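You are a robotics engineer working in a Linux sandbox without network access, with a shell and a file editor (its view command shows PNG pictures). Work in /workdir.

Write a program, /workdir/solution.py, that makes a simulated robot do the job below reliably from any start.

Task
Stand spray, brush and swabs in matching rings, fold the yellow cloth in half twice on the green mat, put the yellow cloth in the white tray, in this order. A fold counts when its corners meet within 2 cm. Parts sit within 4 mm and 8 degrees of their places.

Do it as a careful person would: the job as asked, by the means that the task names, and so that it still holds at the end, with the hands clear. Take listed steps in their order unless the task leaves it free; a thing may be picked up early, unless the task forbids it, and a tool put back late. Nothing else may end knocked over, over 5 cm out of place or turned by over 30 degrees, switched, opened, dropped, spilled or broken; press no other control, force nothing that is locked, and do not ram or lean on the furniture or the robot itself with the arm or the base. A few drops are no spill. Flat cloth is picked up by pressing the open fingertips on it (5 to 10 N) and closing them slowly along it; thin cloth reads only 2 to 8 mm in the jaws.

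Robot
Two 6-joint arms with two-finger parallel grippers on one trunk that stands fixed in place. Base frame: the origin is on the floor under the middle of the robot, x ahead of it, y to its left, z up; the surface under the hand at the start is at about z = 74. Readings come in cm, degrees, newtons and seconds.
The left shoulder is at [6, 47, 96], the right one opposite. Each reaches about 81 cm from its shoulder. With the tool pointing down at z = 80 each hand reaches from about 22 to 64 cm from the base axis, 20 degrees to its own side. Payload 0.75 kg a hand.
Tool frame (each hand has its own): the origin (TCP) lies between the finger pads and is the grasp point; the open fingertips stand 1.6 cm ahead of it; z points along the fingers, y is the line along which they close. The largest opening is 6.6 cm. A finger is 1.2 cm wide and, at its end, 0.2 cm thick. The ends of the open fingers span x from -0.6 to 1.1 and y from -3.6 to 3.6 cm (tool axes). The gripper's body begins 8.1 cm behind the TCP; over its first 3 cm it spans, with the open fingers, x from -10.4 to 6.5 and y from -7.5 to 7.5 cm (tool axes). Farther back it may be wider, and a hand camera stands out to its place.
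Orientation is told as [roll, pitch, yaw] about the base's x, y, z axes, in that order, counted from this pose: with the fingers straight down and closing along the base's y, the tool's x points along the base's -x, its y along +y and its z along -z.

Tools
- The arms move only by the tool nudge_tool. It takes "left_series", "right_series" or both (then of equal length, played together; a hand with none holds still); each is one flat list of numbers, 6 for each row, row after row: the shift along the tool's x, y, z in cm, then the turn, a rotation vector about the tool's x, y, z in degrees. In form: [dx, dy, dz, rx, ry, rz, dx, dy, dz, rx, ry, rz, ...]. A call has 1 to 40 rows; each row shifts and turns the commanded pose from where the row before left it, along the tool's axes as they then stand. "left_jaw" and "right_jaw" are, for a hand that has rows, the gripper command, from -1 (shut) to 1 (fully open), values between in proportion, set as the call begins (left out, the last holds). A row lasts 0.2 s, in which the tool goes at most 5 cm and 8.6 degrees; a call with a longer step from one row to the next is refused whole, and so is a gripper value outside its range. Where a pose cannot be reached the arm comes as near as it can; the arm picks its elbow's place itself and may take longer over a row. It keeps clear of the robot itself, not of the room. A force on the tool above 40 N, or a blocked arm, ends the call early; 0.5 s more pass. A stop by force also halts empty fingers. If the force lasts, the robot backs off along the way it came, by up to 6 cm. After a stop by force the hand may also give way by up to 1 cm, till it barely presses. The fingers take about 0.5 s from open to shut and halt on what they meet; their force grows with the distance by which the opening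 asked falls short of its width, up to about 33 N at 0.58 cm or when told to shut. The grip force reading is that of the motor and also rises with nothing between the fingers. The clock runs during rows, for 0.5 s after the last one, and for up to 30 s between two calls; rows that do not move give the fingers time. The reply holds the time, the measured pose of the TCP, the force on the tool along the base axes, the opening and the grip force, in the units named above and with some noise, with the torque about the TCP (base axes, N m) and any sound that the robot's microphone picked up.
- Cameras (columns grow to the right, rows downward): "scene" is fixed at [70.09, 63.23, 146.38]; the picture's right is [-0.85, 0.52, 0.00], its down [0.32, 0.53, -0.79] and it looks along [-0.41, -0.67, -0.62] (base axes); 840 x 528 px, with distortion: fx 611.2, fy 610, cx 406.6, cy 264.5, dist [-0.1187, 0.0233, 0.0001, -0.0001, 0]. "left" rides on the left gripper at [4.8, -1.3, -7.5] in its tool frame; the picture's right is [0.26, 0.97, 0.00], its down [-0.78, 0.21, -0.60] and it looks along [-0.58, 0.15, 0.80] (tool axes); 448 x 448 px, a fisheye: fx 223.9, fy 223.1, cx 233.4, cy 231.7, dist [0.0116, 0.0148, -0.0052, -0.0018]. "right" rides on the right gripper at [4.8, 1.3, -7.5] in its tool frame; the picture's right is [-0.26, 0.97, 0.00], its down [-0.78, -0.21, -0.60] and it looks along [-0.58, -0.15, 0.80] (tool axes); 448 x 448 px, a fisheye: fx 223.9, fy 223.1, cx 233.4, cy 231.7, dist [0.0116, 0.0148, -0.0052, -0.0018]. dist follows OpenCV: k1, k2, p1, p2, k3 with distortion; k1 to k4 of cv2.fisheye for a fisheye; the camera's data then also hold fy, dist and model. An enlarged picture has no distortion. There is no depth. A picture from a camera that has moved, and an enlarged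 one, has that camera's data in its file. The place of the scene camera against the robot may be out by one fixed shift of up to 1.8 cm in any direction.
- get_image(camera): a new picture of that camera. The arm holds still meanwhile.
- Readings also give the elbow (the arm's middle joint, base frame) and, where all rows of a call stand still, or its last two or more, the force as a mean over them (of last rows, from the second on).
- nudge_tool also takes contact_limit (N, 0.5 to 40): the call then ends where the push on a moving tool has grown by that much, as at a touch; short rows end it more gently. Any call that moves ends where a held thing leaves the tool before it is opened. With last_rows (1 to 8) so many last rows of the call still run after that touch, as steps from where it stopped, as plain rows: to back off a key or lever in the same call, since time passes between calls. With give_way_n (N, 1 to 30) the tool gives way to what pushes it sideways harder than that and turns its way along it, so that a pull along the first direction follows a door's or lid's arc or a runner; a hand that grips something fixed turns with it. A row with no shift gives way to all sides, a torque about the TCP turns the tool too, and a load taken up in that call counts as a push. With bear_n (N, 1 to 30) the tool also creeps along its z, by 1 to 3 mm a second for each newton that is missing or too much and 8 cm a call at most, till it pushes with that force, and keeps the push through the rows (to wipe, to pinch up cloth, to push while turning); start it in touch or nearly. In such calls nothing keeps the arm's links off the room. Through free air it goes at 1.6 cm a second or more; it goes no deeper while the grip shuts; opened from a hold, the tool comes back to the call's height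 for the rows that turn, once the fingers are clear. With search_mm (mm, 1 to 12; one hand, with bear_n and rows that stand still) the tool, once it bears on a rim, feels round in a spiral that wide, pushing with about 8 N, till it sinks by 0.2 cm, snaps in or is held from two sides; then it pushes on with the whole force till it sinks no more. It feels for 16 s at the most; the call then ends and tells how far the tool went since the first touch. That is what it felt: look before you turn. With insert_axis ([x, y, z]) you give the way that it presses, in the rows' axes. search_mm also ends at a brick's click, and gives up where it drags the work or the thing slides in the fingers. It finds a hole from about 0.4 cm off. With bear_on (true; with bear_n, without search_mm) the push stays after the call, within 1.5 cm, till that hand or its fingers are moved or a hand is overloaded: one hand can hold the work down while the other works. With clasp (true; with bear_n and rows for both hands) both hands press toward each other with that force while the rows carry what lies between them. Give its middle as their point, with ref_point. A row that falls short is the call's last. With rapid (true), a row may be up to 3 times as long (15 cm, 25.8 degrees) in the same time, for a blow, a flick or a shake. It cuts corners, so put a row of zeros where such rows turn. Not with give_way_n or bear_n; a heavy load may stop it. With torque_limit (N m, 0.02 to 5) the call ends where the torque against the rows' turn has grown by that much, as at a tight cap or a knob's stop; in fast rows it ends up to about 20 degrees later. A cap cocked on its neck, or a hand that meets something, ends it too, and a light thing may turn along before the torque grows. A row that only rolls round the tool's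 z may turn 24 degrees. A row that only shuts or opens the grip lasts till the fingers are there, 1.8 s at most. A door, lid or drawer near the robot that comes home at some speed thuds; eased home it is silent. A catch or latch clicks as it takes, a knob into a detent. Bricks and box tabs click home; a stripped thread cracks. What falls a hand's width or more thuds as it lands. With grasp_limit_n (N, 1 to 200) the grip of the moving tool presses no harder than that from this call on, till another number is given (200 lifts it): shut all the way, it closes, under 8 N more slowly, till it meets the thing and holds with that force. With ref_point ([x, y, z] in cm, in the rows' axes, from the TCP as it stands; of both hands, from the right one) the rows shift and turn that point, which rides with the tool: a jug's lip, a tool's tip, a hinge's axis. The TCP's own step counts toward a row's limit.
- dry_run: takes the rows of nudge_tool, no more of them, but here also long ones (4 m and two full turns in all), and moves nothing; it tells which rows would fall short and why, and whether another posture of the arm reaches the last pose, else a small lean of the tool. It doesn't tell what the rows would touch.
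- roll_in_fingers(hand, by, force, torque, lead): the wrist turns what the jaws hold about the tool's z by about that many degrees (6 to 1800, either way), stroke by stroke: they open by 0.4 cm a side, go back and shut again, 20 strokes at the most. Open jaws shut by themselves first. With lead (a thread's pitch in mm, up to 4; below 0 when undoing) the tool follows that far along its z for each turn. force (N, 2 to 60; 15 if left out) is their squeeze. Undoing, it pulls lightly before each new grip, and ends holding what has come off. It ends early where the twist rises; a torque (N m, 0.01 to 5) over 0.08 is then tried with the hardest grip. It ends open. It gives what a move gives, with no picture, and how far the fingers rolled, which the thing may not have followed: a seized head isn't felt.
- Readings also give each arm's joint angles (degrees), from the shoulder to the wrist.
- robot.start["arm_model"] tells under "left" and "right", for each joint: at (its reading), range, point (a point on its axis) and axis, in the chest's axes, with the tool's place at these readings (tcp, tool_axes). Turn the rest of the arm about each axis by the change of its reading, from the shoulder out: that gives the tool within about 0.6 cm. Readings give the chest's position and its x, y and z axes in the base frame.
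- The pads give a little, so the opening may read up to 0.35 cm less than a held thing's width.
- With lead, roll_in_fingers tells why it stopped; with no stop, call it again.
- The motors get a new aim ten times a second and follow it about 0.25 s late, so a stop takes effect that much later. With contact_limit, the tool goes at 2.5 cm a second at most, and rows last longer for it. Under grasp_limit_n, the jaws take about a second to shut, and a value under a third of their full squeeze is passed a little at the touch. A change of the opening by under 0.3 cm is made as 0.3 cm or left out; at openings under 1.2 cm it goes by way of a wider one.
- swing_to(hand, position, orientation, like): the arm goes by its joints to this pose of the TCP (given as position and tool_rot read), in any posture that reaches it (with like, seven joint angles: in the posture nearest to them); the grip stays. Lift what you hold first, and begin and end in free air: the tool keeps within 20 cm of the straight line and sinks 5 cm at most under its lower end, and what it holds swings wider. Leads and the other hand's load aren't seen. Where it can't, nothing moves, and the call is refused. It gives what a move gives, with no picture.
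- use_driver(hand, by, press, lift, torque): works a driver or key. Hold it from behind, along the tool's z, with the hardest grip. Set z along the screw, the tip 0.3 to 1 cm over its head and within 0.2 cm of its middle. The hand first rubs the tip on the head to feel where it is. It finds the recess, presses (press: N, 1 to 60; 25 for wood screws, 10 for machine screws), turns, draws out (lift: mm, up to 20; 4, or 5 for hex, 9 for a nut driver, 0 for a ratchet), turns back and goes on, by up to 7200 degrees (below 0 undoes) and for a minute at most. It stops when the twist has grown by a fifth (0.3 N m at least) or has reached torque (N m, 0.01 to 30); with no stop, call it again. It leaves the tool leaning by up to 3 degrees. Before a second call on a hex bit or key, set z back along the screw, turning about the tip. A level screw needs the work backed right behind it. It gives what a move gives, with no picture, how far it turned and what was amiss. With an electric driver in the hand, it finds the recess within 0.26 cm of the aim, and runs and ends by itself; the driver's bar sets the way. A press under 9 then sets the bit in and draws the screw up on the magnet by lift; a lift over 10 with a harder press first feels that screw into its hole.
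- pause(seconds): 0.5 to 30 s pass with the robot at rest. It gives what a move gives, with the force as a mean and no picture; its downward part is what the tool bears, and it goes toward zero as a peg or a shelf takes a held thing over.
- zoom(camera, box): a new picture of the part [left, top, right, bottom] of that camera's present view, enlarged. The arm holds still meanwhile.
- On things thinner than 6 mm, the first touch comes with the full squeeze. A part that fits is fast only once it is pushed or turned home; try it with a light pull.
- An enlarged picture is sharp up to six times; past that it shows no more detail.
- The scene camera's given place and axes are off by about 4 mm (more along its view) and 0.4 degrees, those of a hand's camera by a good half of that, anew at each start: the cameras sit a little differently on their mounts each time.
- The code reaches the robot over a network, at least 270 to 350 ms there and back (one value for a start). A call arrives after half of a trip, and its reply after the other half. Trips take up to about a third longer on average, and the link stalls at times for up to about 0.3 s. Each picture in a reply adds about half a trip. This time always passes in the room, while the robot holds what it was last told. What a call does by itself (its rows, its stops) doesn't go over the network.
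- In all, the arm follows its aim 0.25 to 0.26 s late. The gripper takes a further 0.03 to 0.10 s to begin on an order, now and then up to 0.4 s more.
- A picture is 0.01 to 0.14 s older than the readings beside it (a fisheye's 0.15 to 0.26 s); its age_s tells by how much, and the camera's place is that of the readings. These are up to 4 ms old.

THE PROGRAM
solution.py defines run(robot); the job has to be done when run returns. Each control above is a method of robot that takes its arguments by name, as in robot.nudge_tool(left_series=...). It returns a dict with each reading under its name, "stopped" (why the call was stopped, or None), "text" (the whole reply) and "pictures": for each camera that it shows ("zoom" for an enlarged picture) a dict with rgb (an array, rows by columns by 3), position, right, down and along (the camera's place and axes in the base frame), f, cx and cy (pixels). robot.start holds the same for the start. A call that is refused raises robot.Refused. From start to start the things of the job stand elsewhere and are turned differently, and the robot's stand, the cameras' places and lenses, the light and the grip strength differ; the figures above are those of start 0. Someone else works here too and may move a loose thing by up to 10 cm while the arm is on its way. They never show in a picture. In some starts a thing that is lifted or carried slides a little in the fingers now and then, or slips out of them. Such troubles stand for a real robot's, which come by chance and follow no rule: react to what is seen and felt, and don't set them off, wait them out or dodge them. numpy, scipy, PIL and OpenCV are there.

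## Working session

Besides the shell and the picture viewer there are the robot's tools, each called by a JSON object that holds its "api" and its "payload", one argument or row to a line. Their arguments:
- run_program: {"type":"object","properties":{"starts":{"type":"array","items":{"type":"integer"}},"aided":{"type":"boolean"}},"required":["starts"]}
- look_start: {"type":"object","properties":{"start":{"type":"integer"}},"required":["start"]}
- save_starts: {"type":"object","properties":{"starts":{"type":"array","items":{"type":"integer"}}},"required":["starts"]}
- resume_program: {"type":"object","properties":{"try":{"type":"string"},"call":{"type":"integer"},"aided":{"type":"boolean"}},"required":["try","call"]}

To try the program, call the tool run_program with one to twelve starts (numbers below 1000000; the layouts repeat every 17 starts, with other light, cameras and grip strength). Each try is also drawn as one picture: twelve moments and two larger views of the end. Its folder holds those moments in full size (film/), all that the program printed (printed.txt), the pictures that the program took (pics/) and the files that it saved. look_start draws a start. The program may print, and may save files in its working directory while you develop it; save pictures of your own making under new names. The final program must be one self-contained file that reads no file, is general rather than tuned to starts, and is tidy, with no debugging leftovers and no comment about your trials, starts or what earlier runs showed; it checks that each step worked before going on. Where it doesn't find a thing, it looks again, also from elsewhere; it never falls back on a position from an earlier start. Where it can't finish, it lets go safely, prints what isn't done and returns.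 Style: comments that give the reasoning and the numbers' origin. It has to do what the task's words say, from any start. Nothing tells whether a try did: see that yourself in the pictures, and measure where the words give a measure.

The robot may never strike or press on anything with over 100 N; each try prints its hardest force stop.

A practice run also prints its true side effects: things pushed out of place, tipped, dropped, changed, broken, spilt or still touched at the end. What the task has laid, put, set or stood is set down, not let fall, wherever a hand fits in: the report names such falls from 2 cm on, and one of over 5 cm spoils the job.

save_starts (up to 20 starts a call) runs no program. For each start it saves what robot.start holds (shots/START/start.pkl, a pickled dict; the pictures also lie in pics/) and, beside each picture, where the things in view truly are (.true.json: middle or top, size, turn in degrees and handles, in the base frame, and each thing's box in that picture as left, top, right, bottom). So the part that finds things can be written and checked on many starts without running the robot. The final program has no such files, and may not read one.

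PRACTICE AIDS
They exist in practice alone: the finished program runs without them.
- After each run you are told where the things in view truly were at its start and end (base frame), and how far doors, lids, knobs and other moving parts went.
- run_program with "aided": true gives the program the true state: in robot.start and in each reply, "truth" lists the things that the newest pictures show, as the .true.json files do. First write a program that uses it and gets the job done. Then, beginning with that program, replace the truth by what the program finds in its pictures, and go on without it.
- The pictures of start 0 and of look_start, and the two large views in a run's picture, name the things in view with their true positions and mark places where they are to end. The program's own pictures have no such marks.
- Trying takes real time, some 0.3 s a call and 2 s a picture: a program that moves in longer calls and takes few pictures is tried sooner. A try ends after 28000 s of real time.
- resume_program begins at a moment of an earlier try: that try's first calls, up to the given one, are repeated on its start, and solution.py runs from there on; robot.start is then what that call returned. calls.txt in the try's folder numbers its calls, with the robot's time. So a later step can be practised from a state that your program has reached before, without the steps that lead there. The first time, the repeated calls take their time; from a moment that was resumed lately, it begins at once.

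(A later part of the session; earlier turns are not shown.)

{"api": "run_program", "payload": {
  "starts": [1,20,39,58,80,95,116,121,152,164,176,202],
  "aided": true
}}

```text
start 1: the program ran to its end; ended at 139 s after 77 calls; force stops 0; side effects: none; picture: runs/040_start1/film.png
truly, at the start (base frame, cm): screen spray middle [67.2, -24.4, 79.6], turned -13.0 degrees; dust brush middle [61.3, -25.4, 78.2], turned -84.0 degrees; swab tube middle [62.6, -31.8, 78.0], turned 173.0 degrees; yellow cloth middle [46.0, 10.0, 74.3], its own corners [[29.6, 26.9, 74.3], [29.3, -5.4, 74.3], [61.6, -6.2, 74.3], [61.8, 26.1, 74.3]], 100% lying open; green mat top [47.3, 8.0, 74.2], turned 90.0 degrees; white tray top [39.1, -25.0, 74.4], turned 90.0 degrees; white tray middle [41.8, -25.0, 75.7], turned -90.0 degrees; battery cell middle [38.8, -43.0, 75.5], turned 90.0 degrees; battery cell middle [34.8, -43.0, 75.5], turned -90.0 degrees; battery cell middle [42.8, -43.0, 75.5], turned 90.0 degrees; battery cell middle [46.8, -43.0, 75.5], turned -90.0 degrees; cell rest middle [44.8, -43.0, 74.5], turned -90.0 degrees; battery cell middle [50.8, -43.0, 75.5], turned -90.0 degrees; battery cell middle [54.8, -43.0, 75.5], turned 90.0 degrees
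truly, at the end (base frame, cm): screen spray middle [67.2, -24.4, 79.6], turned -13.0 degrees; dust brush middle [61.3, -25.4, 78.2], turned -84.0 degrees; swab tube middle [62.6, -31.8, 78.0], turned 173.0 degrees; yellow cloth middle [42.8, 5.6, 74.7], its own corners [[42.1, 23.6, 74.3], [46.1, -8.4, 74.3], [53.2, -10.2, 74.3], [50.2, 20.1, 74.3]], 57% lying open; green mat top [47.3, 8.0, 74.2], turned 90.0 degrees; white tray top [39.1, -25.0, 74.4], turned 90.0 degrees; white tray middle [41.8, -25.0, 75.7], turned -90.0 degrees; battery cell middle [42.8, -43.0, 75.5], turned 90.0 degrees; battery cell middle [38.8, -43.0, 75.5], turned 90.0 degrees; battery cell middle [46.8, -43.0, 75.5], turned -90.0 degrees; cell rest middle [44.8, -43.0, 74.5], turned -90.0 degrees; battery cell middle [34.8, -43.0, 75.5], turned -90.0 degrees; battery cell middle [50.8, -43.0, 75.5], turned -90.0 degrees; battery cell middle [54.8, -43.0, 75.5], turned 90.0 degrees

start 20: the program ran to its end; ended at 74 s after 43 calls; force stops 0; side effects: none; picture: runs/040_start20/film.png
truly, at the start (base frame, cm): screen spray middle [63.0, -22.0, 79.6], turned 85.0 degrees; dust brush middle [58.3, -20.8, 78.2], turned 3.0 degrees; swab tube middle [67.3, -28.1, 78.0], turned 127.0 degrees; yellow cloth middle [45.0, 7.6, 74.3], its own corners [[26.7, 22.7, 74.3], [30.0, -9.4, 74.3], [62.2, -6.9, 74.3], [58.9, 25.3, 74.3]], 100% lying open; green mat top [47.3, 8.0, 74.2], turned 90.0 degrees; white tray top [39.1, -25.0, 74.4], turned 90.0 degrees; white tray middle [41.8, -25.0, 75.7], turned -90.0 degrees; battery cell middle [34.8, -43.0, 75.5], turned -90.0 degrees; battery cell middle [38.8, -43.0, 75.5], turned 90.0 degrees; battery cell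 middle [42.8, -43.0, 75.5], turned 90.0 degrees; battery cell middle [46.8, -43.0, 75.5], turned -90.0 degrees; cell rest middle [44.8, -43.0, 74.5], turned -90.0 degrees; battery cell middle [50.8, -43.0, 75.5], turned -90.0 degrees; battery cell middle [54.8, -43.0, 75.5], turned 90.0 degrees
truly, at the end (base frame, cm): screen spray middle [63.0, -22.0, 79.6], turned 85.0 degrees; dust brush middle [58.3, -20.8, 78.2], turned 3.0 degrees; swab tube middle [67.3, -28.1, 78.0], turned 127.0 degrees; yellow cloth middle [45.0, 7.6, 74.3], its own corners [[26.7, 22.7, 74.3], [30.0, -9.4, 74.3], [62.2, -6.9, 74.3], [58.9, 25.3, 74.3]], 100% lying open; green mat top [47.3, 8.0, 74.2], turned 90.0 degrees; white tray top [39.1, -25.0, 74.4], turned 90.0 degrees; white tray middle [41.8, -25.0, 75.7], turned -90.0 degrees; battery cell middle [46.8, -43.0, 75.5], turned -90.0 degrees; battery cell middle [42.8, -43.0, 75.5], turned 90.0 degrees; battery cell middle [50.8, -43.0, 75.5], turned -90.0 degrees; cell rest middle [44.8, -43.0, 74.5], turned -90.0 degrees; battery cell middle [38.8, -43.0, 75.5], turned 90.0 degrees; port board middle [48.8, 58.8, 75.6], turned -90.0 degrees; battery cell middle [54.8, -43.0, 75.5], turned 90.0 degrees; battery cell middle [34.8, -43.0, 75.5], turned -90.0 degrees; loudspeaker middle [54.7, 58.8, 75.7], turned -90.0 degrees

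start 39: the program ran to its end; ended at 187 s after 100 calls; force stops 1, the hardest at 40 N; side effects: polish cloth is still touched; picture: runs/040_start39/film.png
truly, at the start (base frame, cm): screen spray middle [72.9, -24.1, 79.6], turned 88.0 degrees; dust brush middle [60.4, -28.3, 78.2], turned -36.0 degrees; swab tube middle [61.7, -41.7, 78.0], turned 133.0 degrees; yellow cloth middle [48.7, -3.0, 74.3], its own corners [[29.2, 10.5, 74.3], [35.2, -21.3, 74.3], [67.0, -16.0, 74.3], [61.1, 15.8, 74.3]], 100% lying open; green mat top [47.3, -2.0, 74.2], turned 90.0 degrees; white tray top [39.1, -35.0, 74.4], turned 90.0 degrees; white tray middle [41.8, -35.0, 75.7], turned -90.0 degrees; battery cell middle [34.8, -53.0, 75.5], turned -90.0 degrees; battery cell middle [38.8, -53.0, 75.5], turned 90.0 degrees; battery cell middle [42.8, -53.0, 75.5], turned 90.0 degrees; cell rest middle [44.8, -53.0, 74.5], turned -90.0 degrees; battery cell middle [46.8, -53.0, 75.5], turned -90.0 degrees; battery cell middle [50.8, -53.0, 75.5], turned -90.0 degrees; battery cell middle [54.8, -53.0, 75.5], turned 90.0 degrees
truly, at the end (base frame, cm): screen spray middle [72.9, -24.1, 79.6], turned 88.0 degrees; dust brush middle [60.4, -28.3, 78.2], turned -36.0 degrees; swab tube middle [61.7, -41.7, 78.0], turned 133.0 degrees; yellow cloth middle [43.0, -29.3, 78.2], its own corners [[46.3, -27.3, 74.5], [52.4, -19.9, 85.0], [46.7, -25.1, 74.5], [46.4, -27.6, 74.6]], 21% lying open; green mat top [47.3, -2.0, 74.2], turned 90.0 degrees; white tray top [39.1, -35.0, 74.4], turned 90.0 degrees; white tray middle [41.8, -35.0, 75.7], turned -90.0 degrees; battery cell middle [50.8, -53.0, 75.5], turned -90.0 degrees; battery cell middle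 [54.8, -53.0, 75.5], turned 90.0 degrees; battery cell middle [46.8, -53.0, 75.5], turned -90.0 degrees; battery cell middle [42.8, -53.0, 75.5], turned 90.0 degrees; cell rest middle [44.8, -53.0, 74.5], turned -90.0 degrees; battery cell middle [38.8, -53.0, 75.5], turned 90.0 degrees; port board middle [48.8, 48.8, 75.6], turned -90.0 degrees; battery cell middle [34.8, -53.0, 75.5], turned -90.0 degrees; loudspeaker middle [54.7, 48.8, 75.7], turned -90.0 degrees

start 58: the program ran to its end; ended at 173 s after 91 calls; force stops 0; side effects: none; picture: runs/040_start58/film.png
truly, at the start (base frame, cm): screen spray middle [67.1, -28.9, 79.6], turned -89.0 degrees; dust brush middle [61.1, -39.8, 78.2], turned 88.0 degrees; swab tube middle [60.5, -25.8, 78.0], turned -92.0 degrees; yellow cloth middle [49.2, 7.8, 74.3], its own corners [[32.6, 24.6, 74.3], [32.7, -7.7, 74.3], [65.0, -8.3, 74.3], [64.9, 24.0, 74.3]], 100% lying open; green mat top [47.3, 8.0, 74.2], turned 90.0 degrees; white tray top [39.1, -25.0, 74.4], turned 90.0 degrees; battery cell middle [38.8, -43.0, 75.5], turned 90.0 degrees; battery cell middle [42.8, -43.0, 75.5], turned 90.0 degrees; battery cell middle [34.8, -43.0, 75.5], turned -90.0 degrees; battery cell middle [46.8, -43.0, 75.5], turned -90.0 degrees; cell rest middle [44.8, -43.0, 74.5], turned -90.0 degrees; battery cell middle [50.8, -43.0, 75.5], turned -90.0 degrees; white tray middle [41.8, -25.0, 75.7], turned -90.0 degrees; battery cell middle [54.8, -43.0, 75.5], turned 90.0 degrees; lower battery shell middle [44.8, -64.0, 74.6], turned -90.0 degrees; upper battery shell middle [56.3, -64.0, 74.7], turned -90.0 degrees
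truly, at the end (base frame, cm): screen spray middle [67.1, -28.9, 79.6], turned -89.0 degrees; dust brush middle [61.1, -39.8, 78.2], turned 88.0 degrees; swab tube middle [60.5, -25.8, 78.0], turned -92.0 degrees; yellow cloth middle [39.6, -24.1, 74.9], its own corners [[47.1, -16.3, 74.5], [48.3, -16.8, 74.5], [45.0, -14.9, 77.1], [47.1, -18.2, 74.7]], 28% lying open; green mat top [47.3, 8.0, 74.2], turned 90.0 degrees; white tray top [39.1, -25.0, 74.4], turned 90.0 degrees; white tray middle [41.8, -25.0, 75.7], turned -90.0 degrees; battery cell middle [50.8, -43.0, 75.5], turned -90.0 degrees; battery cell middle [54.8, -43.0, 75.5], turned 90.0 degrees; battery cell middle [46.8, -43.0, 75.5], turned -90.0 degrees; battery cell middle [42.8, -43.0, 75.5], turned 90.0 degrees; cell rest middle [44.8, -43.0, 74.5], turned -90.0 degrees; port board middle [48.8, 58.8, 75.6], turned -90.0 degrees; battery cell middle [38.8, -43.0, 75.5], turned 90.0 degrees; battery cell middle [34.8, -43.0, 75.5], turned -90.0 degrees; loudspeaker middle [54.7, 58.8, 75.7], turned -90.0 degrees

start 80: the program ran to its end; ended at 176 s after 95 calls; force stops 0; side effects: none; picture: runs/040_start80/film.png
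truly, at the start (base frame, cm): screen spray middle [67.5, -30.7, 79.6], turned 66.0 degrees; dust brush middle [62.2, -31.6, 78.2], turned 88.0 degrees; swab tube middle [62.9, -17.7, 78.0], turned 175.0 degrees; yellow cloth middle [49.0, 7.6, 74.3], its own corners [[30.0, 21.7, 74.3], [34.9, -10.2, 74.3], [66.9, -6.0, 74.3], [62.0, 26.0, 74.3]], 100% lying open; green mat top [47.3, 8.0, 74.2], turned 90.0 degrees; white tray top [39.1, -25.0, 74.4], turned 90.0 degrees; white tray middle [41.8, -25.0, 75.7], turned -90.0 degrees; battery cell middle [38.8, -43.0, 75.5], turned 90.0 degrees; battery cell middle [34.8, -43.0, 75.5], turned -90.0 degrees; battery cell middle [42.8, -43.0, 75.5], turned 90.0 degrees; battery cell middle [46.8, -43.0, 75.5], turned -90.0 degrees; cell rest middle [44.8, -43.0, 74.5], turned -90.0 degrees; battery cell middle [50.8, -43.0, 75.5], turned -90.0 degrees; battery cell middle [54.8, -43.0, 75.5], turned 90.0 degrees; lower battery shell middle [44.8, -64.0, 74.6], turned -90.0 degrees; upper battery shell middle [56.3, -64.0, 74.7], turned -90.0 degrees
truly, at the end (base frame, cm): screen spray middle [67.5, -30.7, 79.6], turned 66.0 degrees; dust brush middle [62.2, -31.6, 78.2], turned 88.0 degrees; swab tube middle [62.9, -17.7, 78.0], turned 175.0 degrees; yellow cloth middle [39.9, -25.4, 74.9], its own corners [[44.5, -16.1, 74.5], [49.1, -17.3, 76.5], [49.0, -18.3, 75.8], [39.4, -16.0, 74.5]], 30% lying open; green mat top [47.3, 8.0, 74.2], turned 90.0 degrees; white tray top [39.1, -25.0, 74.4], turned 90.0 degrees; white tray middle [41.8, -25.0, 75.7], turned -90.0 degrees; battery cell middle [50.8, -43.0, 75.5], turned -90.0 degrees; battery cell middle [54.8, -43.0, 75.5], turned 90.0 degrees; battery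 cell middle [46.8, -43.0, 75.5], turned -90.0 degrees; battery cell middle [42.8, -43.0, 75.5], turned 90.0 degrees; cell rest middle [44.8, -43.0, 74.5], turned -90.0 degrees; port board middle [48.8, 58.8, 75.6], turned -90.0 degrees; battery cell middle [38.8, -43.0, 75.5], turned 90.0 degrees; battery cell middle [34.8, -43.0, 75.5], turned -90.0 degrees; loudspeaker middle [54.7, 58.8, 75.7], turned -90.0 degrees

start 95: the program ran to its end; ended at 221 s after 129 calls; force stops 0; side effects: none; picture: runs/040_start95/film.png
truly, at the start (base frame, cm): screen spray middle [68.1, -14.7, 79.6], turned 152.0 degrees; dust brush middle [72.3, -28.3, 78.2], turned -13.0 degrees; swab tube middle [62.2, -30.9, 78.0], turned -96.0 degrees; yellow cloth middle [45.4, 7.4, 74.3], its own corners [[27.6, 23.0, 74.3], [29.9, -9.2, 74.3], [62.2, -7.6, 74.3], [59.8, 24.7, 74.3]], 100% lying open; green mat top [47.3, 8.0, 74.2], turned 90.0 degrees; white tray top [39.1, -25.0, 74.4], turned 90.0 degrees; white tray middle [41.8, -25.0, 75.7], turned -90.0 degrees; battery cell middle [38.8, -43.0, 75.5], turned 90.0 degrees; battery cell middle [42.8, -43.0, 75.5], turned 90.0 degrees; battery cell middle [34.8, -43.0, 75.5], turned -90.0 degrees; battery cell middle [46.8, -43.0, 75.5], turned -90.0 degrees; cell rest middle [44.8, -43.0, 74.5], turned -90.0 degrees; battery cell middle [50.8, -43.0, 75.5], turned -90.0 degrees; battery cell middle [54.8, -43.0, 75.5], turned 90.0 degrees; lower battery shell middle [44.8, -64.0, 74.6], turned -90.0 degrees
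truly, at the end (base frame, cm): screen spray middle [68.1, -14.7, 79.6], turned 152.0 degrees; dust brush middle [72.3, -28.3, 78.2], turned -13.0 degrees; swab tube middle [62.2, -30.9, 78.0], turned -96.0 degrees; yellow cloth middle [37.3, -23.8, 75.0], its own corners [[40.5, -15.1, 76.0], [39.9, -18.5, 75.0], [47.6, -15.1, 75.9], [48.6, -17.5, 74.5]], 32% lying open; green mat top [47.3, 8.0, 74.2], turned 90.0 degrees; white tray top [39.1, -25.0, 74.4], turned 90.0 degrees; white tray middle [41.8, -25.0, 75.7], turned -90.0 degrees; battery cell middle [50.8, -43.0, 75.5], turned -90.0 degrees; battery cell middle [46.8, -43.0, 75.5], turned -90.0 degrees; battery cell middle [54.8, -43.0, 75.5], turned 90.0 degrees; battery cell middle [42.8, -43.0, 75.5], turned 90.0 degrees; cell rest middle [44.8, -43.0, 74.5], turned -90.0 degrees; port board middle [48.8, 58.8, 75.6], turned -90.0 degrees; battery cell middle [38.8, -43.0, 75.5], turned 90.0 degrees; battery cell middle [34.8, -43.0, 75.5], turned -90.0 degrees; loudspeaker middle [54.7, 58.8, 75.7], turned -90.0 degrees

start 116: the program ran to its end; ended at 166 s after 91 calls; force stops 0; side effects: none; picture: runs/040_start116/film.png
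truly, at the start (base frame, cm): screen spray middle [63.2, -22.2, 79.6], turned 116.0 degrees; dust brush middle [67.5, -30.3, 78.2], turned -115.0 degrees; swab tube middle [58.8, -28.6, 78.0], turned 77.0 degrees; yellow cloth middle [46.5, 6.3, 74.3], its own corners [[28.2, 21.4, 74.3], [31.5, -10.8, 74.3], [63.7, -8.2, 74.3], [60.4, 24.0, 74.3]], 100% lying open; green mat top [47.3, 8.0, 74.2], turned 90.0 degrees; white tray top [39.1, -25.0, 74.4], turned 90.0 degrees; minus contact middle [35.6, -83.1, 75.5], turned -90.0 degrees; bridge contact middle [42.2, -83.1, 75.5], turned -90.0 degrees; contact rest middle [44.8, -85.5, 74.5], turned -90.0 degrees; lower battery shell middle [44.8, -64.0, 74.6], turned -90.0 degrees; upper battery shell middle [56.3, -64.0, 74.7], turned -90.0 degrees; battery cell middle [34.8, -43.0, 75.5], turned -90.0 degrees; battery cell middle [38.8, -43.0, 75.5], turned 90.0 degrees; white tray middle [41.8, -25.0, 75.7], turned -90.0 degrees
truly, at the end (base frame, cm): screen spray middle [63.2, -22.2, 79.6], turned 116.0 degrees; dust brush middle [67.5, -30.3, 78.2], turned -115.0 degrees; swab tube middle [58.8, -28.6, 78.0], turned 77.0 degrees; yellow cloth middle [39.5, -25.2, 74.9], its own corners [[46.7, -17.0, 74.5], [46.9, -17.2, 74.8], [46.2, -15.7, 74.8], [46.5, -17.9, 74.7]], 28% lying open; green mat top [47.3, 8.0, 74.2], turned 90.0 degrees; white tray top [39.1, -25.0, 74.4], turned 90.0 degrees; white tray middle [41.8, -25.0, 75.7], turned -90.0 degrees; battery cell middle [50.8, -43.0, 75.5], turned -90.0 degrees; battery cell middle [54.8, -43.0, 75.5], turned 90.0 degrees; battery cell middle [46.8, -43.0, 75.5], turned -90.0 degrees; battery cell middle [42.8, -43.0, 75.5], turned 90.0 degrees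; cell rest middle [44.8, -43.0, 74.5], turned -90.0 degrees; port board middle [48.8, 58.8, 75.6], turned -90.0 degrees; battery cell middle [38.8, -43.0, 75.5], turned 90.0 degrees; battery cell middle [34.8, -43.0, 75.5], turned -90.0 degrees; loudspeaker middle [54.7, 58.8, 75.7], turned -90.0 degrees

start 121: the program ran to its end; ended at 222 s after 122 calls; force stops 0; side effects: none; picture: runs/040_start121/film.png
truly, at the start (base frame, cm): screen spray middle [71.4, -23.9, 79.6], turned 0.0 degrees; dust brush middle [58.7, -35.9, 78.2], turned -178.0 degrees; swab tube middle [58.8, -26.3, 78.0], turned -145.0 degrees; yellow cloth middle [50.5, -1.5, 74.3], its own corners [[31.9, 13.1, 74.3], [35.9, -18.9, 74.3], [68.0, -15.5, 74.3], [64.0, 16.5, 74.3]], 100% lying open; green mat top [47.3, -2.0, 74.2], turned 90.0 degrees; white tray top [39.1, -35.0, 74.4], turned 90.0 degrees; white tray middle [41.8, -35.0, 75.7], turned -90.0 degrees; battery cell middle [38.8, -53.0, 75.5], turned 90.0 degrees; battery cell middle [34.8, -53.0, 75.5], turned -90.0 degrees; battery cell middle [42.8, -53.0, 75.5], turned 90.0 degrees; battery cell middle [46.8, -53.0, 75.5], turned -90.0 degrees; cell rest middle [44.8, -53.0, 74.5], turned -90.0 degrees; battery cell middle [50.8, -53.0, 75.5], turned -90.0 degrees; battery cell middle [54.8, -53.0, 75.5], turned 90.0 degrees
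truly, at the end (base frame, cm): screen spray middle [71.4, -23.9, 79.6], turned 0.0 degrees; dust brush middle [58.7, -35.9, 78.2], turned -178.0 degrees; swab tube middle [58.8, -26.3, 78.0], turned -145.0 degrees; yellow cloth middle [38.4, -33.5, 75.1], its own corners [[41.3, -26.2, 74.5], [47.0, -25.3, 77.4], [46.9, -25.1, 77.2], [37.1, -27.4, 74.5]], 28% lying open; green mat top [47.3, -2.0, 74.2], turned 90.0 degrees; white tray top [39.1, -35.0, 74.4], turned 90.0 degrees; white tray middle [41.8, -35.0, 75.7], turned -90.0 degrees; battery cell middle [50.8, -53.0, 75.5], turned -90.0 degrees; battery cell middle [46.8, -53.0, 75.5], turned -90.0 degrees; battery cell middle [54.8, -53.0, 75.5], turned 90.0 degrees; battery cell middle [42.8, -53.0, 75.5], turned 90.0 degrees; cell rest middle [44.8, -53.0, 74.5], turned -90.0 degrees; battery cell middle [38.8, -53.0, 75.5], turned 90.0 degrees; port board middle [48.8, 48.8, 75.6], turned -90.0 degrees; battery cell middle [34.8, -53.0, 75.5], turned -90.0 degrees; loudspeaker middle [54.7, 48.8, 75.7], turned -90.0 degrees

start 152: the program ran to its end; ended at 159 s after 88 calls; force stops 0; side effects: none; picture: runs/040_start152/film.png
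truly, at the start (base frame, cm): screen spray middle [60.2, -24.7, 79.6], turned 162.0 degrees; dust brush middle [66.1, -20.2, 78.2], turned 82.0 degrees; swab tube middle [71.7, -24.4, 78.0], turned -24.0 degrees; yellow cloth middle [45.5, 6.0, 74.3], its own corners [[27.3, 21.2, 74.3], [30.4, -11.0, 74.3], [62.6, -8.6, 74.3], [59.5, 23.6, 74.3]], 100% lying open; green mat top [47.3, 8.0, 74.2], turned 90.0 degrees; white tray top [39.1, -25.0, 74.4], turned 90.0 degrees; battery cell middle [46.8, -43.0, 75.5], turned -90.0 degrees; battery cell middle [50.8, -43.0, 75.5], turned -90.0 degrees; battery cell middle [42.8, -43.0, 75.5], turned 90.0 degrees; battery cell middle [54.8, -43.0, 75.5], turned 90.0 degrees; white tray middle [41.8, -25.0, 75.7], turned -90.0 degrees; cell rest middle [44.8, -43.0, 74.5], turned -90.0 degrees; battery cell middle [38.8, -43.0, 75.5], turned 90.0 degrees; battery cell middle [34.8, -43.0, 75.5], turned -90.0 degrees; upper battery shell middle [56.3, -64.0, 74.7], turned -90.0 degrees; lower battery shell middle [44.8, -64.0, 74.6], turned -90.0 degrees
truly, at the end (base frame, cm): screen spray middle [60.2, -24.7, 79.6], turned 162.0 degrees; dust brush middle [66.1, -20.2, 78.2], turned 82.0 degrees; swab tube middle [71.7, -24.4, 78.0], turned -24.0 degrees; yellow cloth middle [37.9, -23.7, 74.9], its own corners [[45.3, -15.7, 74.5], [45.4, -16.1, 75.0], [45.1, -15.1, 76.1], [45.0, -16.4, 74.7]], 27% lying open; green mat top [47.3, 8.0, 74.2], turned 90.0 degrees; white tray top [39.1, -25.0, 74.4], turned 90.0 degrees; white tray middle [41.8, -25.0, 75.7], turned -90.0 degrees; battery cell middle [50.8, -43.0, 75.5], turned -90.0 degrees; battery cell middle [46.8, -43.0, 75.5], turned -90.0 degrees; battery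 cell middle [54.8, -43.0, 75.5], turned 90.0 degrees; battery cell middle [42.8, -43.0, 75.5], turned 90.0 degrees; cell rest middle [44.8, -43.0, 74.5], turned -90.0 degrees; port board middle [48.8, 58.8, 75.6], turned -90.0 degrees; battery cell middle [38.8, -43.0, 75.5], turned 90.0 degrees; battery cell middle [34.8, -43.0, 75.5], turned -90.0 degrees; loudspeaker middle [54.7, 58.8, 75.7], turned -90.0 degrees

start 164: the program ran to its end; ended at 77 s after 46 calls; force stops 0; side effects: none; picture: runs/040_start164/film.png
truly, at the start (base frame, cm): screen spray middle [59.4, -21.9, 79.6], turned -11.0 degrees; dust brush middle [61.1, -36.8, 78.2], turned 155.0 degrees; swab tube middle [58.9, -27.8, 78.0], turned -26.0 degrees; yellow cloth middle [45.3, 7.2, 74.3], its own corners [[26.5, 21.6, 74.3], [31.0, -10.4, 74.3], [63.0, -6.6, 74.3], [58.5, 25.4, 74.3]], 100% lying open; green mat top [47.3, 8.0, 74.2], turned 90.0 degrees; white tray top [39.1, -25.0, 74.4], turned 90.0 degrees; battery cell middle [38.8, -43.0, 75.5], turned 90.0 degrees; battery cell middle [34.8, -43.0, 75.5], turned -90.0 degrees; battery cell middle [42.8, -43.0, 75.5], turned 90.0 degrees; white tray middle [41.8, -25.0, 75.7], turned -90.0 degrees; battery cell middle [46.8, -43.0, 75.5], turned -90.0 degrees; cell rest middle [44.8, -43.0, 74.5], turned -90.0 degrees; battery cell middle [50.8, -43.0, 75.5], turned -90.0 degrees; battery cell middle [54.8, -43.0, 75.5], turned 90.0 degrees; lower battery shell middle [44.8, -64.0, 74.6], turned -90.0 degrees
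truly, at the end (base frame, cm): screen spray middle [59.4, -21.9, 79.6], turned -11.0 degrees; dust brush middle [61.1, -36.8, 78.2], turned 155.0 degrees; swab tube middle [58.9, -27.8, 78.0], turned -26.0 degrees; yellow cloth middle [45.3, 7.2, 74.3], its own corners [[26.5, 21.6, 74.3], [31.0, -10.4, 74.3], [63.0, -6.6, 74.3], [58.5, 25.4, 74.3]], 100% lying open; green mat top [47.3, 8.0, 74.2], turned 90.0 degrees; white tray top [39.1, -25.0, 74.4], turned 90.0 degrees; white tray middle [41.8, -25.0, 75.7], turned -90.0 degrees; battery cell middle [46.8, -43.0, 75.5], turned -90.0 degrees; battery cell middle [50.8, -43.0, 75.5], turned -90.0 degrees; battery cell middle [42.8, -43.0, 75.5], turned 90.0 degrees; cell rest middle [44.8, -43.0, 74.5], turned -90.0 degrees; battery cell middle [54.8, -43.0, 75.5], turned 90.0 degrees; battery cell middle [38.8, -43.0, 75.5], turned 90.0 degrees; port board middle [48.8, 58.8, 75.6], turned -90.0 degrees; battery cell middle [34.8, -43.0, 75.5], turned -90.0 degrees; loudspeaker middle [54.7, 58.8, 75.7], turned -90.0 degrees

start 176: the program ran to its end; ended at 180 s after 98 calls; force stops 0; side effects: none; picture: runs/040_start176/film.png
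truly, at the start (base frame, cm): screen spray middle [61.7, -24.2, 79.6], turned 8.0 degrees; dust brush middle [62.6, -29.8, 78.2], turned 40.0 degrees; swab tube middle [70.8, -25.1, 78.0], turned -26.0 degrees; yellow cloth middle [49.1, 4.6, 74.3], its own corners [[30.7, 19.5, 74.3], [34.2, -12.6, 74.3], [66.4, -9.7, 74.3], [62.9, 22.4, 74.3]], 100% lying open; green mat top [47.3, 8.0, 74.2], turned 90.0 degrees; white tray top [39.1, -25.0, 74.4], turned 90.0 degrees; battery cell middle [38.8, -43.0, 75.5], turned 90.0 degrees; battery cell middle [42.8, -43.0, 75.5], turned 90.0 degrees; battery cell middle [34.8, -43.0, 75.5], turned -90.0 degrees; white tray middle [41.8, -25.0, 75.7], turned -90.0 degrees; battery cell middle [46.8, -43.0, 75.5], turned -90.0 degrees; cell rest middle [44.8, -43.0, 74.5], turned -90.0 degrees; battery cell middle [50.8, -43.0, 75.5], turned -90.0 degrees; battery cell middle [54.8, -43.0, 75.5], turned 90.0 degrees; lower battery shell middle [44.8, -64.0, 74.6], turned -90.0 degrees; upper battery shell middle [56.3, -64.0, 74.7], turned -90.0 degrees
truly, at the end (base frame, cm): screen spray middle [61.7, -24.2, 79.6], turned 8.0 degrees; dust brush middle [62.6, -29.8, 78.2], turned 40.0 degrees; swab tube middle [70.8, -25.1, 78.0], turned -26.0 degrees; yellow cloth middle [38.2, -24.5, 75.0], its own corners [[40.8, -15.1, 75.6], [46.2, -15.2, 76.3], [45.6, -14.9, 76.7], [36.7, -16.0, 74.5]], 30% lying open; green mat top [47.3, 8.0, 74.2], turned 90.0 degrees; white tray top [39.1, -25.0, 74.4], turned 90.0 degrees; white tray middle [41.8, -25.0, 75.7], turned -90.0 degrees; battery cell middle [50.8, -43.0, 75.5], turned -90.0 degrees; battery cell middle [54.8, -43.0, 75.5], turned 90.0 degrees; battery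 cell middle [46.8, -43.0, 75.5], turned -90.0 degrees; battery cell middle [42.8, -43.0, 75.5], turned 90.0 degrees; cell rest middle [44.8, -43.0, 74.5], turned -90.0 degrees; port board middle [48.8, 58.8, 75.6], turned -90.0 degrees; battery cell middle [38.8, -43.0, 75.5], turned 90.0 degrees; battery cell middle [34.8, -43.0, 75.5], turned -90.0 degrees; loudspeaker middle [54.7, 58.8, 75.7], turned -90.0 degrees

start 202: the program ran to its end; ended at 237 s after 121 calls; force stops 0; side effects: none; picture: runs/040_start202/film.png
truly, at the start (base frame, cm): screen spray middle [65.6, -42.1, 79.6], turned 99.0 degrees; dust brush middle [62.4, -29.7, 78.2], turned -149.0 degrees; swab tube middle [59.4, -42.3, 78.0], turned 51.0 degrees; yellow cloth middle [46.4, 0.3, 74.3], its own corners [[29.2, 16.6, 74.3], [30.3, -15.7, 74.3], [62.6, -15.3, 74.3], [61.5, 17.0, 74.3]], 100% lying open; green mat top [47.3, -2.0, 74.2], turned 90.0 degrees; white tray top [39.1, -35.0, 74.4], turned 90.0 degrees; minus contact middle [35.6, -93.1, 75.5], turned -90.0 degrees; bridge contact middle [42.2, -93.1, 75.5], turned -90.0 degrees; lower battery shell middle [44.8, -74.0, 74.6], turned -90.0 degrees; contact rest middle [44.8, -95.5, 74.5], turned -90.0 degrees; battery cell middle [34.8, -53.0, 75.5], turned -90.0 degrees; battery cell middle [38.8, -53.0, 75.5], turned 90.0 degrees; white tray middle [41.8, -35.0, 75.7], turned -90.0 degrees; battery cell middle [42.8, -53.0, 75.5], turned 90.0 degrees; upper battery shell middle [56.3, -74.0, 74.7], turned -90.0 degrees; cell rest middle [44.8, -53.0, 74.5], turned -90.0 degrees
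truly, at the end (base frame, cm): screen spray middle [65.6, -42.1, 79.6], turned 99.0 degrees; dust brush middle [62.4, -29.7, 78.2], turned -149.0 degrees; swab tube middle [59.4, -42.3, 78.0], turned 51.0 degrees; yellow cloth middle [39.4, -34.4, 74.9], its own corners [[46.8, -26.7, 74.5], [46.8, -26.8, 74.8], [47.0, -25.3, 74.6], [47.0, -28.0, 74.7]], 27% lying open; green mat top [47.3, -2.0, 74.2], turned 90.0 degrees; white tray top [39.1, -35.0, 74.4], turned 90.0 degrees; white tray middle [41.8, -35.0, 75.7], turned -90.0 degrees; battery cell middle [50.8, -53.0, 75.5], turned -90.0 degrees; battery cell middle [54.8, -53.0, 75.5], turned 90.0 degrees; battery cell middle [46.8, -53.0, 75.5], turned -90.0 degrees; battery cell middle [42.8, -53.0, 75.5], turned 90.0 degrees; cell rest middle [44.8, -53.0, 74.5], turned -90.0 degrees; port board middle [48.8, 48.8, 75.6], turned -90.0 degrees; battery cell middle [38.8, -53.0, 75.5], turned 90.0 degrees; battery cell middle [34.8, -53.0, 75.5], turned -90.0 degrees; loudspeaker middle [54.7, 48.8, 75.7], turned -90.0 degrees
```

```bash
cd /workdir/src; cat a_base.py b_rig.py
```

```text
import copy

import cv2
import numpy as np
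from scipy.spatial import cKDTree
from scipy.spatial.transform import Rotation

# Lengths are in cm and angles in degrees throughout. A pose is a pair (point, 3 x 3 axes).
UP = np.array([0.0, 0.0, 1.0])
FINGERS_DOWN = np.diag([-1.0, 1.0, -1.0])   # the tool's axes at roll = pitch = yaw = 0
TABLE = 74.0                                # the world's heights are counted from the table top
MAT_TOP, MAT_SIZE = TABLE + 0.2, 41.6       # measured on the mat


class Trouble(Exception):
    """A step could not be finished; the message says which."""


# ---------------------------------------------------------------- geometry

def unit(v):
    return v / (np.linalg.norm(v, axis=-1, keepdims=True) + 1e-12)


def length(v):
    return np.linalg.norm(v, axis=-1)


def turn(vector):
    return Rotation.from_rotvec(vector, degrees=True).as_matrix()


def turn_vector(matrix):
    return Rotation.from_matrix(matrix).as_rotvec(degrees=True)


def turn_between(a, b):
    """The shortest turn that takes direction a to direction b."""
    return turn(unit(np.cross(a, b)) * np.degrees(np.arccos(np.clip(unit(a) @ unit(b), -1, 1))))


def across(axis, toward):
    """The direction square to an axis that lies nearest to another direction."""
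    return unit(toward - (toward @ axis) * axis)


def heading(angle):
    return np.array([np.cos(np.radians(angle)), np.sin(np.radians(angle)), 0.0])


def bearing(v):
    return np.degrees(np.arctan2(v[1], v[0]))


def wrap(angle):
    return (angle + 180) % 360 - 180


def at_height(point, z):
    return np.array([point[0], point[1], z], float)


def tool_axes(yaw, lean=0.0, toward=None):
    """Fingers down, turned by yaw, their tips then leant toward a bearing (the yaw if none is given)."""
    toward = yaw if toward is None else toward
    return turn(heading(toward - 90) * lean) @ turn(UP * yaw) @ FINGERS_DOWN


def blend(a, b, share):
    """The pose that lies a share of the way from pose a to pose b."""
    return a[0] + share * (b[0] - a[0]), turn(share * turn_vector(b[1] @ a[1].T)) @ a[1]


# ---------------------------------------------------------------- cameras

class View:
    """A picture with its camera model. `blocked` marks pixels that show the camera's own hand."""

    def __init__(self, picture):
        self.rgb = picture["rgb"]
        self.eye = np.array(picture["position"], float)
        axes = np.array([picture["right"], picture["down"], picture["along"]], float).T
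        self.axes = Rotation.from_matrix(axes).as_matrix()
        self.f = np.array([picture["f"], picture.get("fy", picture["f"])], float)
        self.centre = np.array([picture["cx"], picture["cy"]], float)
        self.fisheye = picture.get("model") == "fisheye"
        self.dist = np.array(picture.get("dist", [0.0] * 5), float)
        self.size = np.array(self.rgb.shape[1::-1])
        self.blocked = np.zeros(self.rgb.shape[:2], np.uint8)
        self.smooth = cv2.GaussianBlur(self.rgb.astype(np.float32), (0, 0), 0.7)

    def moved(self, shift, rotation, about):
        view = copy.copy(self)
        view.eye = about + rotation @ (self.eye - about) + shift
        view.axes = rotation @ self.axes
        return view

    def _stretch(self, r):
        """The lens model's radial factor (OpenCV's; the tangential terms are under 0.1 px)."""
        k, r2 = self.dist, r * r
        if self.fisheye:
            return 1 + r2 * (k[0] + r2 * (k[1] + r2 * (k[2] + r2 * k[3])))
        return 1 + r2 * (k[0] + r2 * k[1])

    def project(self, points):
        local = (np.asarray(points) - self.eye) @ self.axes
        side = length(local[..., :2]) + 1e-9
        angle = np.arctan2(side, local[..., 2])
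        # Angles far outside the field of view are capped, where the lens polynomial would fold back.
        r = np.minimum(angle, 1.6) if self.fisheye else np.tan(np.minimum(angle, 1.0))
        return local[..., :2] * (r * self._stretch(r) / side)[..., None] * self.f + self.centre

    def rays(self, pixels):
        xy = (np.asarray(pixels, float) - self.centre) / self.f
        r = seen = length(xy) + 1e-9
        for _ in range(8):
            r = seen / self._stretch(r)
        angle = r if self.fisheye else np.arctan(r)
        local = np.concatenate([xy * (np.sin(angle) / seen)[..., None], np.cos(angle)[..., None]], -1)
        return local @ self.axes.T

    def on_level(self, pixels, z):
        rays = self.rays(pixels)
        return self.eye + rays * ((z - self.eye[2]) / np.minimum(rays[..., 2], -1e-3))[..., None]

    def sample(self, image, pixels):
        """Bilinear samples of an image, of this picture's size, at pixels of any shape."""
        flat = np.asarray(pixels, np.float32).reshape(-1, 2)
        # remap wants a map of under 32767 pixels a side, so the list is folded into rows.
        rows = np.resize(flat, (len(flat) // 256 + 1, 256, 2)) if len(flat) else np.zeros((1, 256, 2), np.float32)
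        values = cv2.remap(np.asarray(image, np.float32), rows[..., 0], rows[..., 1], cv2.INTER_LINEAR)
        return values.reshape(rows.shape[0] * 256, -1)[:len(flat)].reshape(pixels.shape[:-1] + image.shape[2:])

    def shows(self, points):
        pixels = self.project(points)
        inside = ((pixels > 3) & (pixels < self.size - 4)).all(-1)
        column, row = np.moveaxis(np.clip(pixels, 0, self.size - 1).astype(int), -1, 0)
        return inside & (self.blocked[row, column] == 0)

    def block(self, points, margin=0):
        """Mark the convex hull of some points as hidden, on a copy of the mask."""
        hull = cv2.convexHull(np.clip(self.project(points), -3000, 3000).astype(np.int32))
        self.blocked = cv2.fillConvexPoly(self.blocked.copy(), hull, 1)
        if margin:
            cv2.polylines(self.blocked, [hull], True, 1, 2 * int(margin))

    def colours(self, points):
        """The colours seen at some points, with the grain smoothed."""
        return self.sample(self.smooth, self.project(points))


def hsv(rgb):
    values = np.asarray(rgb, np.float32).reshape(-1, 1, 3) / 255
    return np.moveaxis((cv2.cvtColor(values, cv2.COLOR_RGB2HSV) if len(values) else values).reshape(rgb.shape), -1, 0)


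def is_green(rgb):
    """The mat has hue 137 to 162 and saturation 0.3 to 0.45; the table's saturation is under 0.18."""
    hue, saturation, value = hsv(rgb)
    return (hue > 115) & (hue < 180) & (saturation > 0.22) & (value > 0.22)


def is_yellow(rgb):
    """The cloth has hue 42 to 61 and saturation 0.45 to 0.76; wood lies under hue 38."""
    hue, saturation, value = hsv(rgb)
    return (hue > 38) & (hue < 75) & (saturation > 0.3) & (value > 0.4)


# ---------------------------------------------------------------- the robot

FULL_OPENING = 6.6
TIP = 1.6            # the fingertips stand this far ahead of the TCP
# Friction lets each joint rest anywhere within so many degrees of its aim (measured with small steps).
DEAD_BAND = np.array([0.14, 1.05, 0.42, 0.12, 0.23, 0.12])
SAG = 0.033          # degrees that the shoulder hangs lower for each further cm of reach (measured)


def finger_corners(opening, side):
    """Corners of one finger in the tool frame: a wedge that widens from its tip to 5.2 by 2.7 cm."""
    levels = ((TIP, 0.6, 0.0, 0.3), (-3.5, 2.7, 0.0, 2.7), (-8.1, 2.3, 0.0, 2.7))
    return np.array([[x, side * (opening / 2 + y), z]
                     for z, half, *faces in levels for x in (-half, half) for y in faces])


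class Hand:
    """One hand: its readings, its arm's geometry, and how far it truly lies from where it is read.

    The true pose differs from the read one by a shift and a turn about the TCP that change only slowly
    with the posture, so they are kept from one look of the hand's camera to the next.
    """

    def __init__(self, name, start):
        self.name = name
        self.side = 1 if name == "left" else -1
        model = start["arm_model"][name]
        chain = np.array([model["point"][k] for k in (1, 3, 5)] + [model["tcp"]], float)
        self.shoulder = start["chest position"] + chain[0] @ start["chest axes"]
        self.upper_arm, self.forearm, self.wrist_to_tcp = length(np.diff(chain, axis=0))
        self.shift, self.rotation = np.zeros(3), np.eye(3)
        self.slack = np.zeros(6)   # where each joint's aim lies in its dead band
        self.note(start)
        self.anchor()

    def note(self, reply):
        angles = Rotation.from_euler("xyz", reply[self.name + "_tool_rot"], degrees=True)
        self.read = np.array(reply[self.name + "_position"], float), angles.as_matrix() @ FINGERS_DOWN
        self.opening = reply[self.name + "_finger_gap"]

    @property
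    def pose(self):
        return self.read[0] + self.shift, self.rotation @ self.read[1]

    def as_read(self, pose):
        return pose[0] - self.shift, self.rotation.T @ pose[1]

    def correct(self, shift, rotation):
        self.shift, self.rotation = self.shift + shift, rotation @ self.rotation

    def elbow_and_wrist(self, read):
        wrist = read[0] - self.wrist_to_tcp * read[1][:, 2]
        span = wrist - self.shoulder
        along = (length(span) + (self.upper_arm ** 2 - self.forearm ** 2) / length(span)) / 2
        rise = np.sqrt(max(self.upper_arm ** 2 - along ** 2, 4.0))
        return self.shoulder + along * unit(span) + rise * across(unit(span), UP), wrist

    def stretch(self, pose):
        """How far the wrist lies beyond the arm's full length."""
        return length(self.elbow_and_wrist(self.as_read(pose))[1] - self.shoulder) - self.upper_arm - self.forearm

    def shoulder_is_free(self, pose):
        """The shoulder's range ends with the upper arm 8.8 degrees above level."""
        return unit(self.elbow_and_wrist(self.as_read(pose))[0] - self.shoulder)[2] > np.sin(np.radians(10))

    def roll(self, pose):
        """How far the last joint is turned from its middle."""
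        read = self.as_read(pose)
        elbow, wrist = self.elbow_and_wrist(read)
        _, closing, fingers = read[1].T
        upright = wrap(bearing(wrist - self.shoulder) - bearing(closing) + 90)
        hinge = np.cross(wrist - elbow, fingers)
        return upright + wrap(np.degrees(np.arctan2(np.cross(hinge, closing) @ fingers, hinge @ closing)) - upright)

    def within_reach(self, pose, pivot=np.zeros(3)):
        """A pose, leant about a point of the tool away from the shoulder as far as reach asks for."""
        point, hinge = pose[0] + pose[1] @ pivot, heading(bearing(pose[0] - self.shoulder) - 90)
        for lean in range(50):
            axes = turn(hinge * lean) @ pose[1]
            leant = point - axes @ pivot, axes
            if self.stretch(leant) < -2.0 and self.shoulder_is_free(leant):
                break
        return leant

    def reaches(self, pose):
        """Whether the arm takes a pose with something to spare at each of its limits."""
        read = self.as_read(pose)
        elbow, wrist = self.elbow_and_wrist(read)
        return (self.stretch(pose) < -1.2 and self.shoulder_is_free(pose)
                and unit(wrist - elbow) @ read[1][:, 2] < np.cos(np.radians(20))   # a straight wrist spins the forearm
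                and abs(self.roll(pose)) < 169)                                    # the last joint ends at 175

    def jacobian(self, read):
        """How the tool shifts and turns for one degree of each of the six joints."""
        elbow, wrist = self.elbow_and_wrist(read)
        hinge, forearm, tool = unit(np.cross(UP, wrist - self.shoulder)), unit(wrist - elbow), read[1][:, 2]
        axes = np.array([UP, hinge, hinge, forearm, unit(np.cross(forearm, tool)), tool])
        pivots = np.array([self.shoulder, self.shoulder, elbow, wrist, wrist, wrist])
        return np.c_[np.radians(np.cross(axes, read[0] - pivots)), axes].T

    def joint_steps(self, start, end):
        """The joints' steps between two near poses (damped, for a stretched arm)."""
        jacobian = self.jacobian(end)
        step = np.r_[end[0] - start[0], turn_vector(end[1] @ start[1].T)]
        return np.linalg.solve(jacobian.T @ jacobian + 1e-4 * np.eye(6), jacobian.T @ step)

    def aim_for(self, read):
        """The command under which the arm, with its present slack, rests at a pose."""
        lag = self.slack.copy()
        lag[1] -= SAG * (length((read[0] - self.shoulder)[:2]) - 30)
        step = self.jacobian(read) @ lag
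        return read[0] + step[:3], turn(step[3:]) @ read[1]

    def lead(self, start, end):
        """The command for a short step: each joint that has to move is aimed across its dead band first."""
        # The factor lets a step of a tenth of the band ask for all of it, yet ignores the readings' noise.
        self.slack = np.clip(self.slack + 20 * self.joint_steps(start, end), -DEAD_BAND, DEAD_BAND)
        return self.aim_for(end)

    def anchor(self):
        """Count further steps from where the hand has got to."""
        self.goal, self.aim = self.read, self.aim_for(self.read)


def steps_between(starts, ends, step, angle):
    """Several hands' moves, cut into as many equal steps as the longest needs."""
    count = max(max(length(b[0] - a[0]) / step, length(turn_vector(b[1] @ a[1].T)) / angle, 1)
                for a, b in zip(starts, ends))
    count = int(np.ceil(count))
    return [[blend(a, b, (k + 1) / count) for a, b in zip(starts, ends)] for k in range(count)]


class Rig:
    """The robot's controls, in true poses."""

    def __init__(self, robot):
        self.robot = robot
        self.left, self.right = self.hands = Hand("left", robot.start), Hand("right", robot.start)
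        self.scene_error = np.zeros(3), np.eye(3)

    def play(self, hands, stages, jaws=None, hold=0, **options):
        """Lead the commanded poses through stages (one pose a hand). Returns why it was stopped, or None."""
        rows = []
        for stage in stages:
            for aims in steps_between([hand.aim for hand in hands], stage, 4.9, 8.4):   # the limits of a row
                rows.append([np.r_[(aim[0] - hand.aim[0]) @ hand.aim[1], turn_vector(hand.aim[1].T @ aim[1])]
                             for hand, aim in zip(hands, aims)])
                for hand, aim in zip(hands, aims):
                    hand.aim = aim
        rows = np.array(rows + [np.zeros((len(hands), 6))] * hold).round(4)
        for hand, opening in (jaws or {}).items():
            options[hand.name + "_jaw"] = float(np.clip(2 * opening / FULL_OPENING - 1, -1, 1))
        for first in range(0, len(rows), 40):
            series = {hand.name + "_series": rows[first:first + 40, k].ravel().tolist() for k, hand in enumerate(hands)}
            reply = self.robot.nudge_tool(**series, **options)
            for hand in self.hands:
                hand.note(reply)
            LOG.call(self, hands, reply, options)  # dbg
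            if reply["stopped"]:
                for hand in hands:
                    # A stop makes the measured pose the commanded one.
                    hand.goal, hand.aim, hand.slack = hand.read, hand.read, np.zeros(6)
                break
        return reply["stopped"]

    def move(self, paths, step=3.0, pressing=False, **options):
        """Take hands through lists of true poses, `step` cm to a row of 0.2 s.

        With `pressing`, what a hand falls short is kept as a push, and the next move goes on from the goal.
        """
        hands = list(paths)
        last, stages = [hand.goal for hand in hands], []
        for poses in zip(*paths.values()):
            for reads in steps_between(last, [hand.as_read(pose) for hand, pose in zip(hands, poses)], step, 6.5):
                stages.append([hand.lead(a, b) for hand, a, b in zip(hands, last, reads)])
                last = reads
        for hand, goal in zip(hands, last):
            hand.goal = goal
        stopped = self.play(hands, stages, **options)
        if not (pressing or stopped):
            for hand in hands:
                hand.anchor()
        return stopped

    def stay(self, hands, rows, **options):
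        return self.play(hands, [[hand.aim for hand in hands]], hold=rows - 1, **options)

    def push(self, shifts, rows, **options):
        """Shift the commands of hands that touch something, so that they keep their push."""
        self.play(list(shifts), [[(hand.aim[0] + shift * (k + 1) / rows, hand.aim[1]) for hand, shift in shifts.items()]
                                 for k in range(rows)], **options)

    def ease(self, hands):
        """Take a push back without moving."""
        for hand in hands:
            hand.goal = hand.read
        self.move({hand: [hand.pose] for hand in hands}, hold=1)

    def look(self, hand=None, box=None):
        """A picture from a hand's camera or the scene camera, whole or enlarged, in its true place."""
        camera = hand.name if hand else "scene"
        if box is None:
            view = View(self.robot.get_image(camera=camera)["pictures"][camera])
        else:
            view = View(self.robot.zoom(camera=camera, box=box)["pictures"]["zoom"])
        LOG.picture(self, hand, view)  # dbg
        if hand is None:
            return view.moved(*self.scene_error, view.eye)
        view = view.moved(hand.shift, hand.rotation, hand.read[0])
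        point, axes = hand.pose
        for side in (1, -1):
            corners = finger_corners(hand.opening, side)
            # Points along all chords, since a fisheye bends the finger's edges.
            chords = corners[:, None, None] + np.linspace(0, 1, 5)[:, None] * (corners - corners[:, None])[:, :, None]
            chords = chords.reshape(-1, 3)
            view.block(point + chords[chords[:, 2] > -6] @ axes.T, margin=0.02 * view.f[0])
        if view.fisheye:
            pixels = np.dstack(np.meshgrid(*map(np.arange, view.size)))
            # The lens shows 61 degrees to each side, and the gripper's body fills what looks backward.
            rays = view.rays(pixels)
            view.blocked |= (rays @ view.axes[:, 2] < np.cos(np.radians(61))) | (rays @ axes[:, 2] < 0.1)
        return view

    def enlarge(self, hand, whole, points, margin):
        """An enlarged picture of some points, with a margin in cm; `whole` is the camera's present view."""
        pixels = whole.project(points)
        middle = (pixels.min(0) + pixels.max(0)) / 2
        half = np.ptp(pixels, axis=0) / 2 + margin * whole.f / length(np.mean(points, 0) - whole.eye)
        half = whole.size * np.clip((half / whole.size).max(), 1 / 12, 1 / 3)   # sharp up to six times
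        middle = np.clip(middle, half, whole.size - half)
        return self.look(hand, [int(x) for x in np.r_[middle - half, middle + half]])
```

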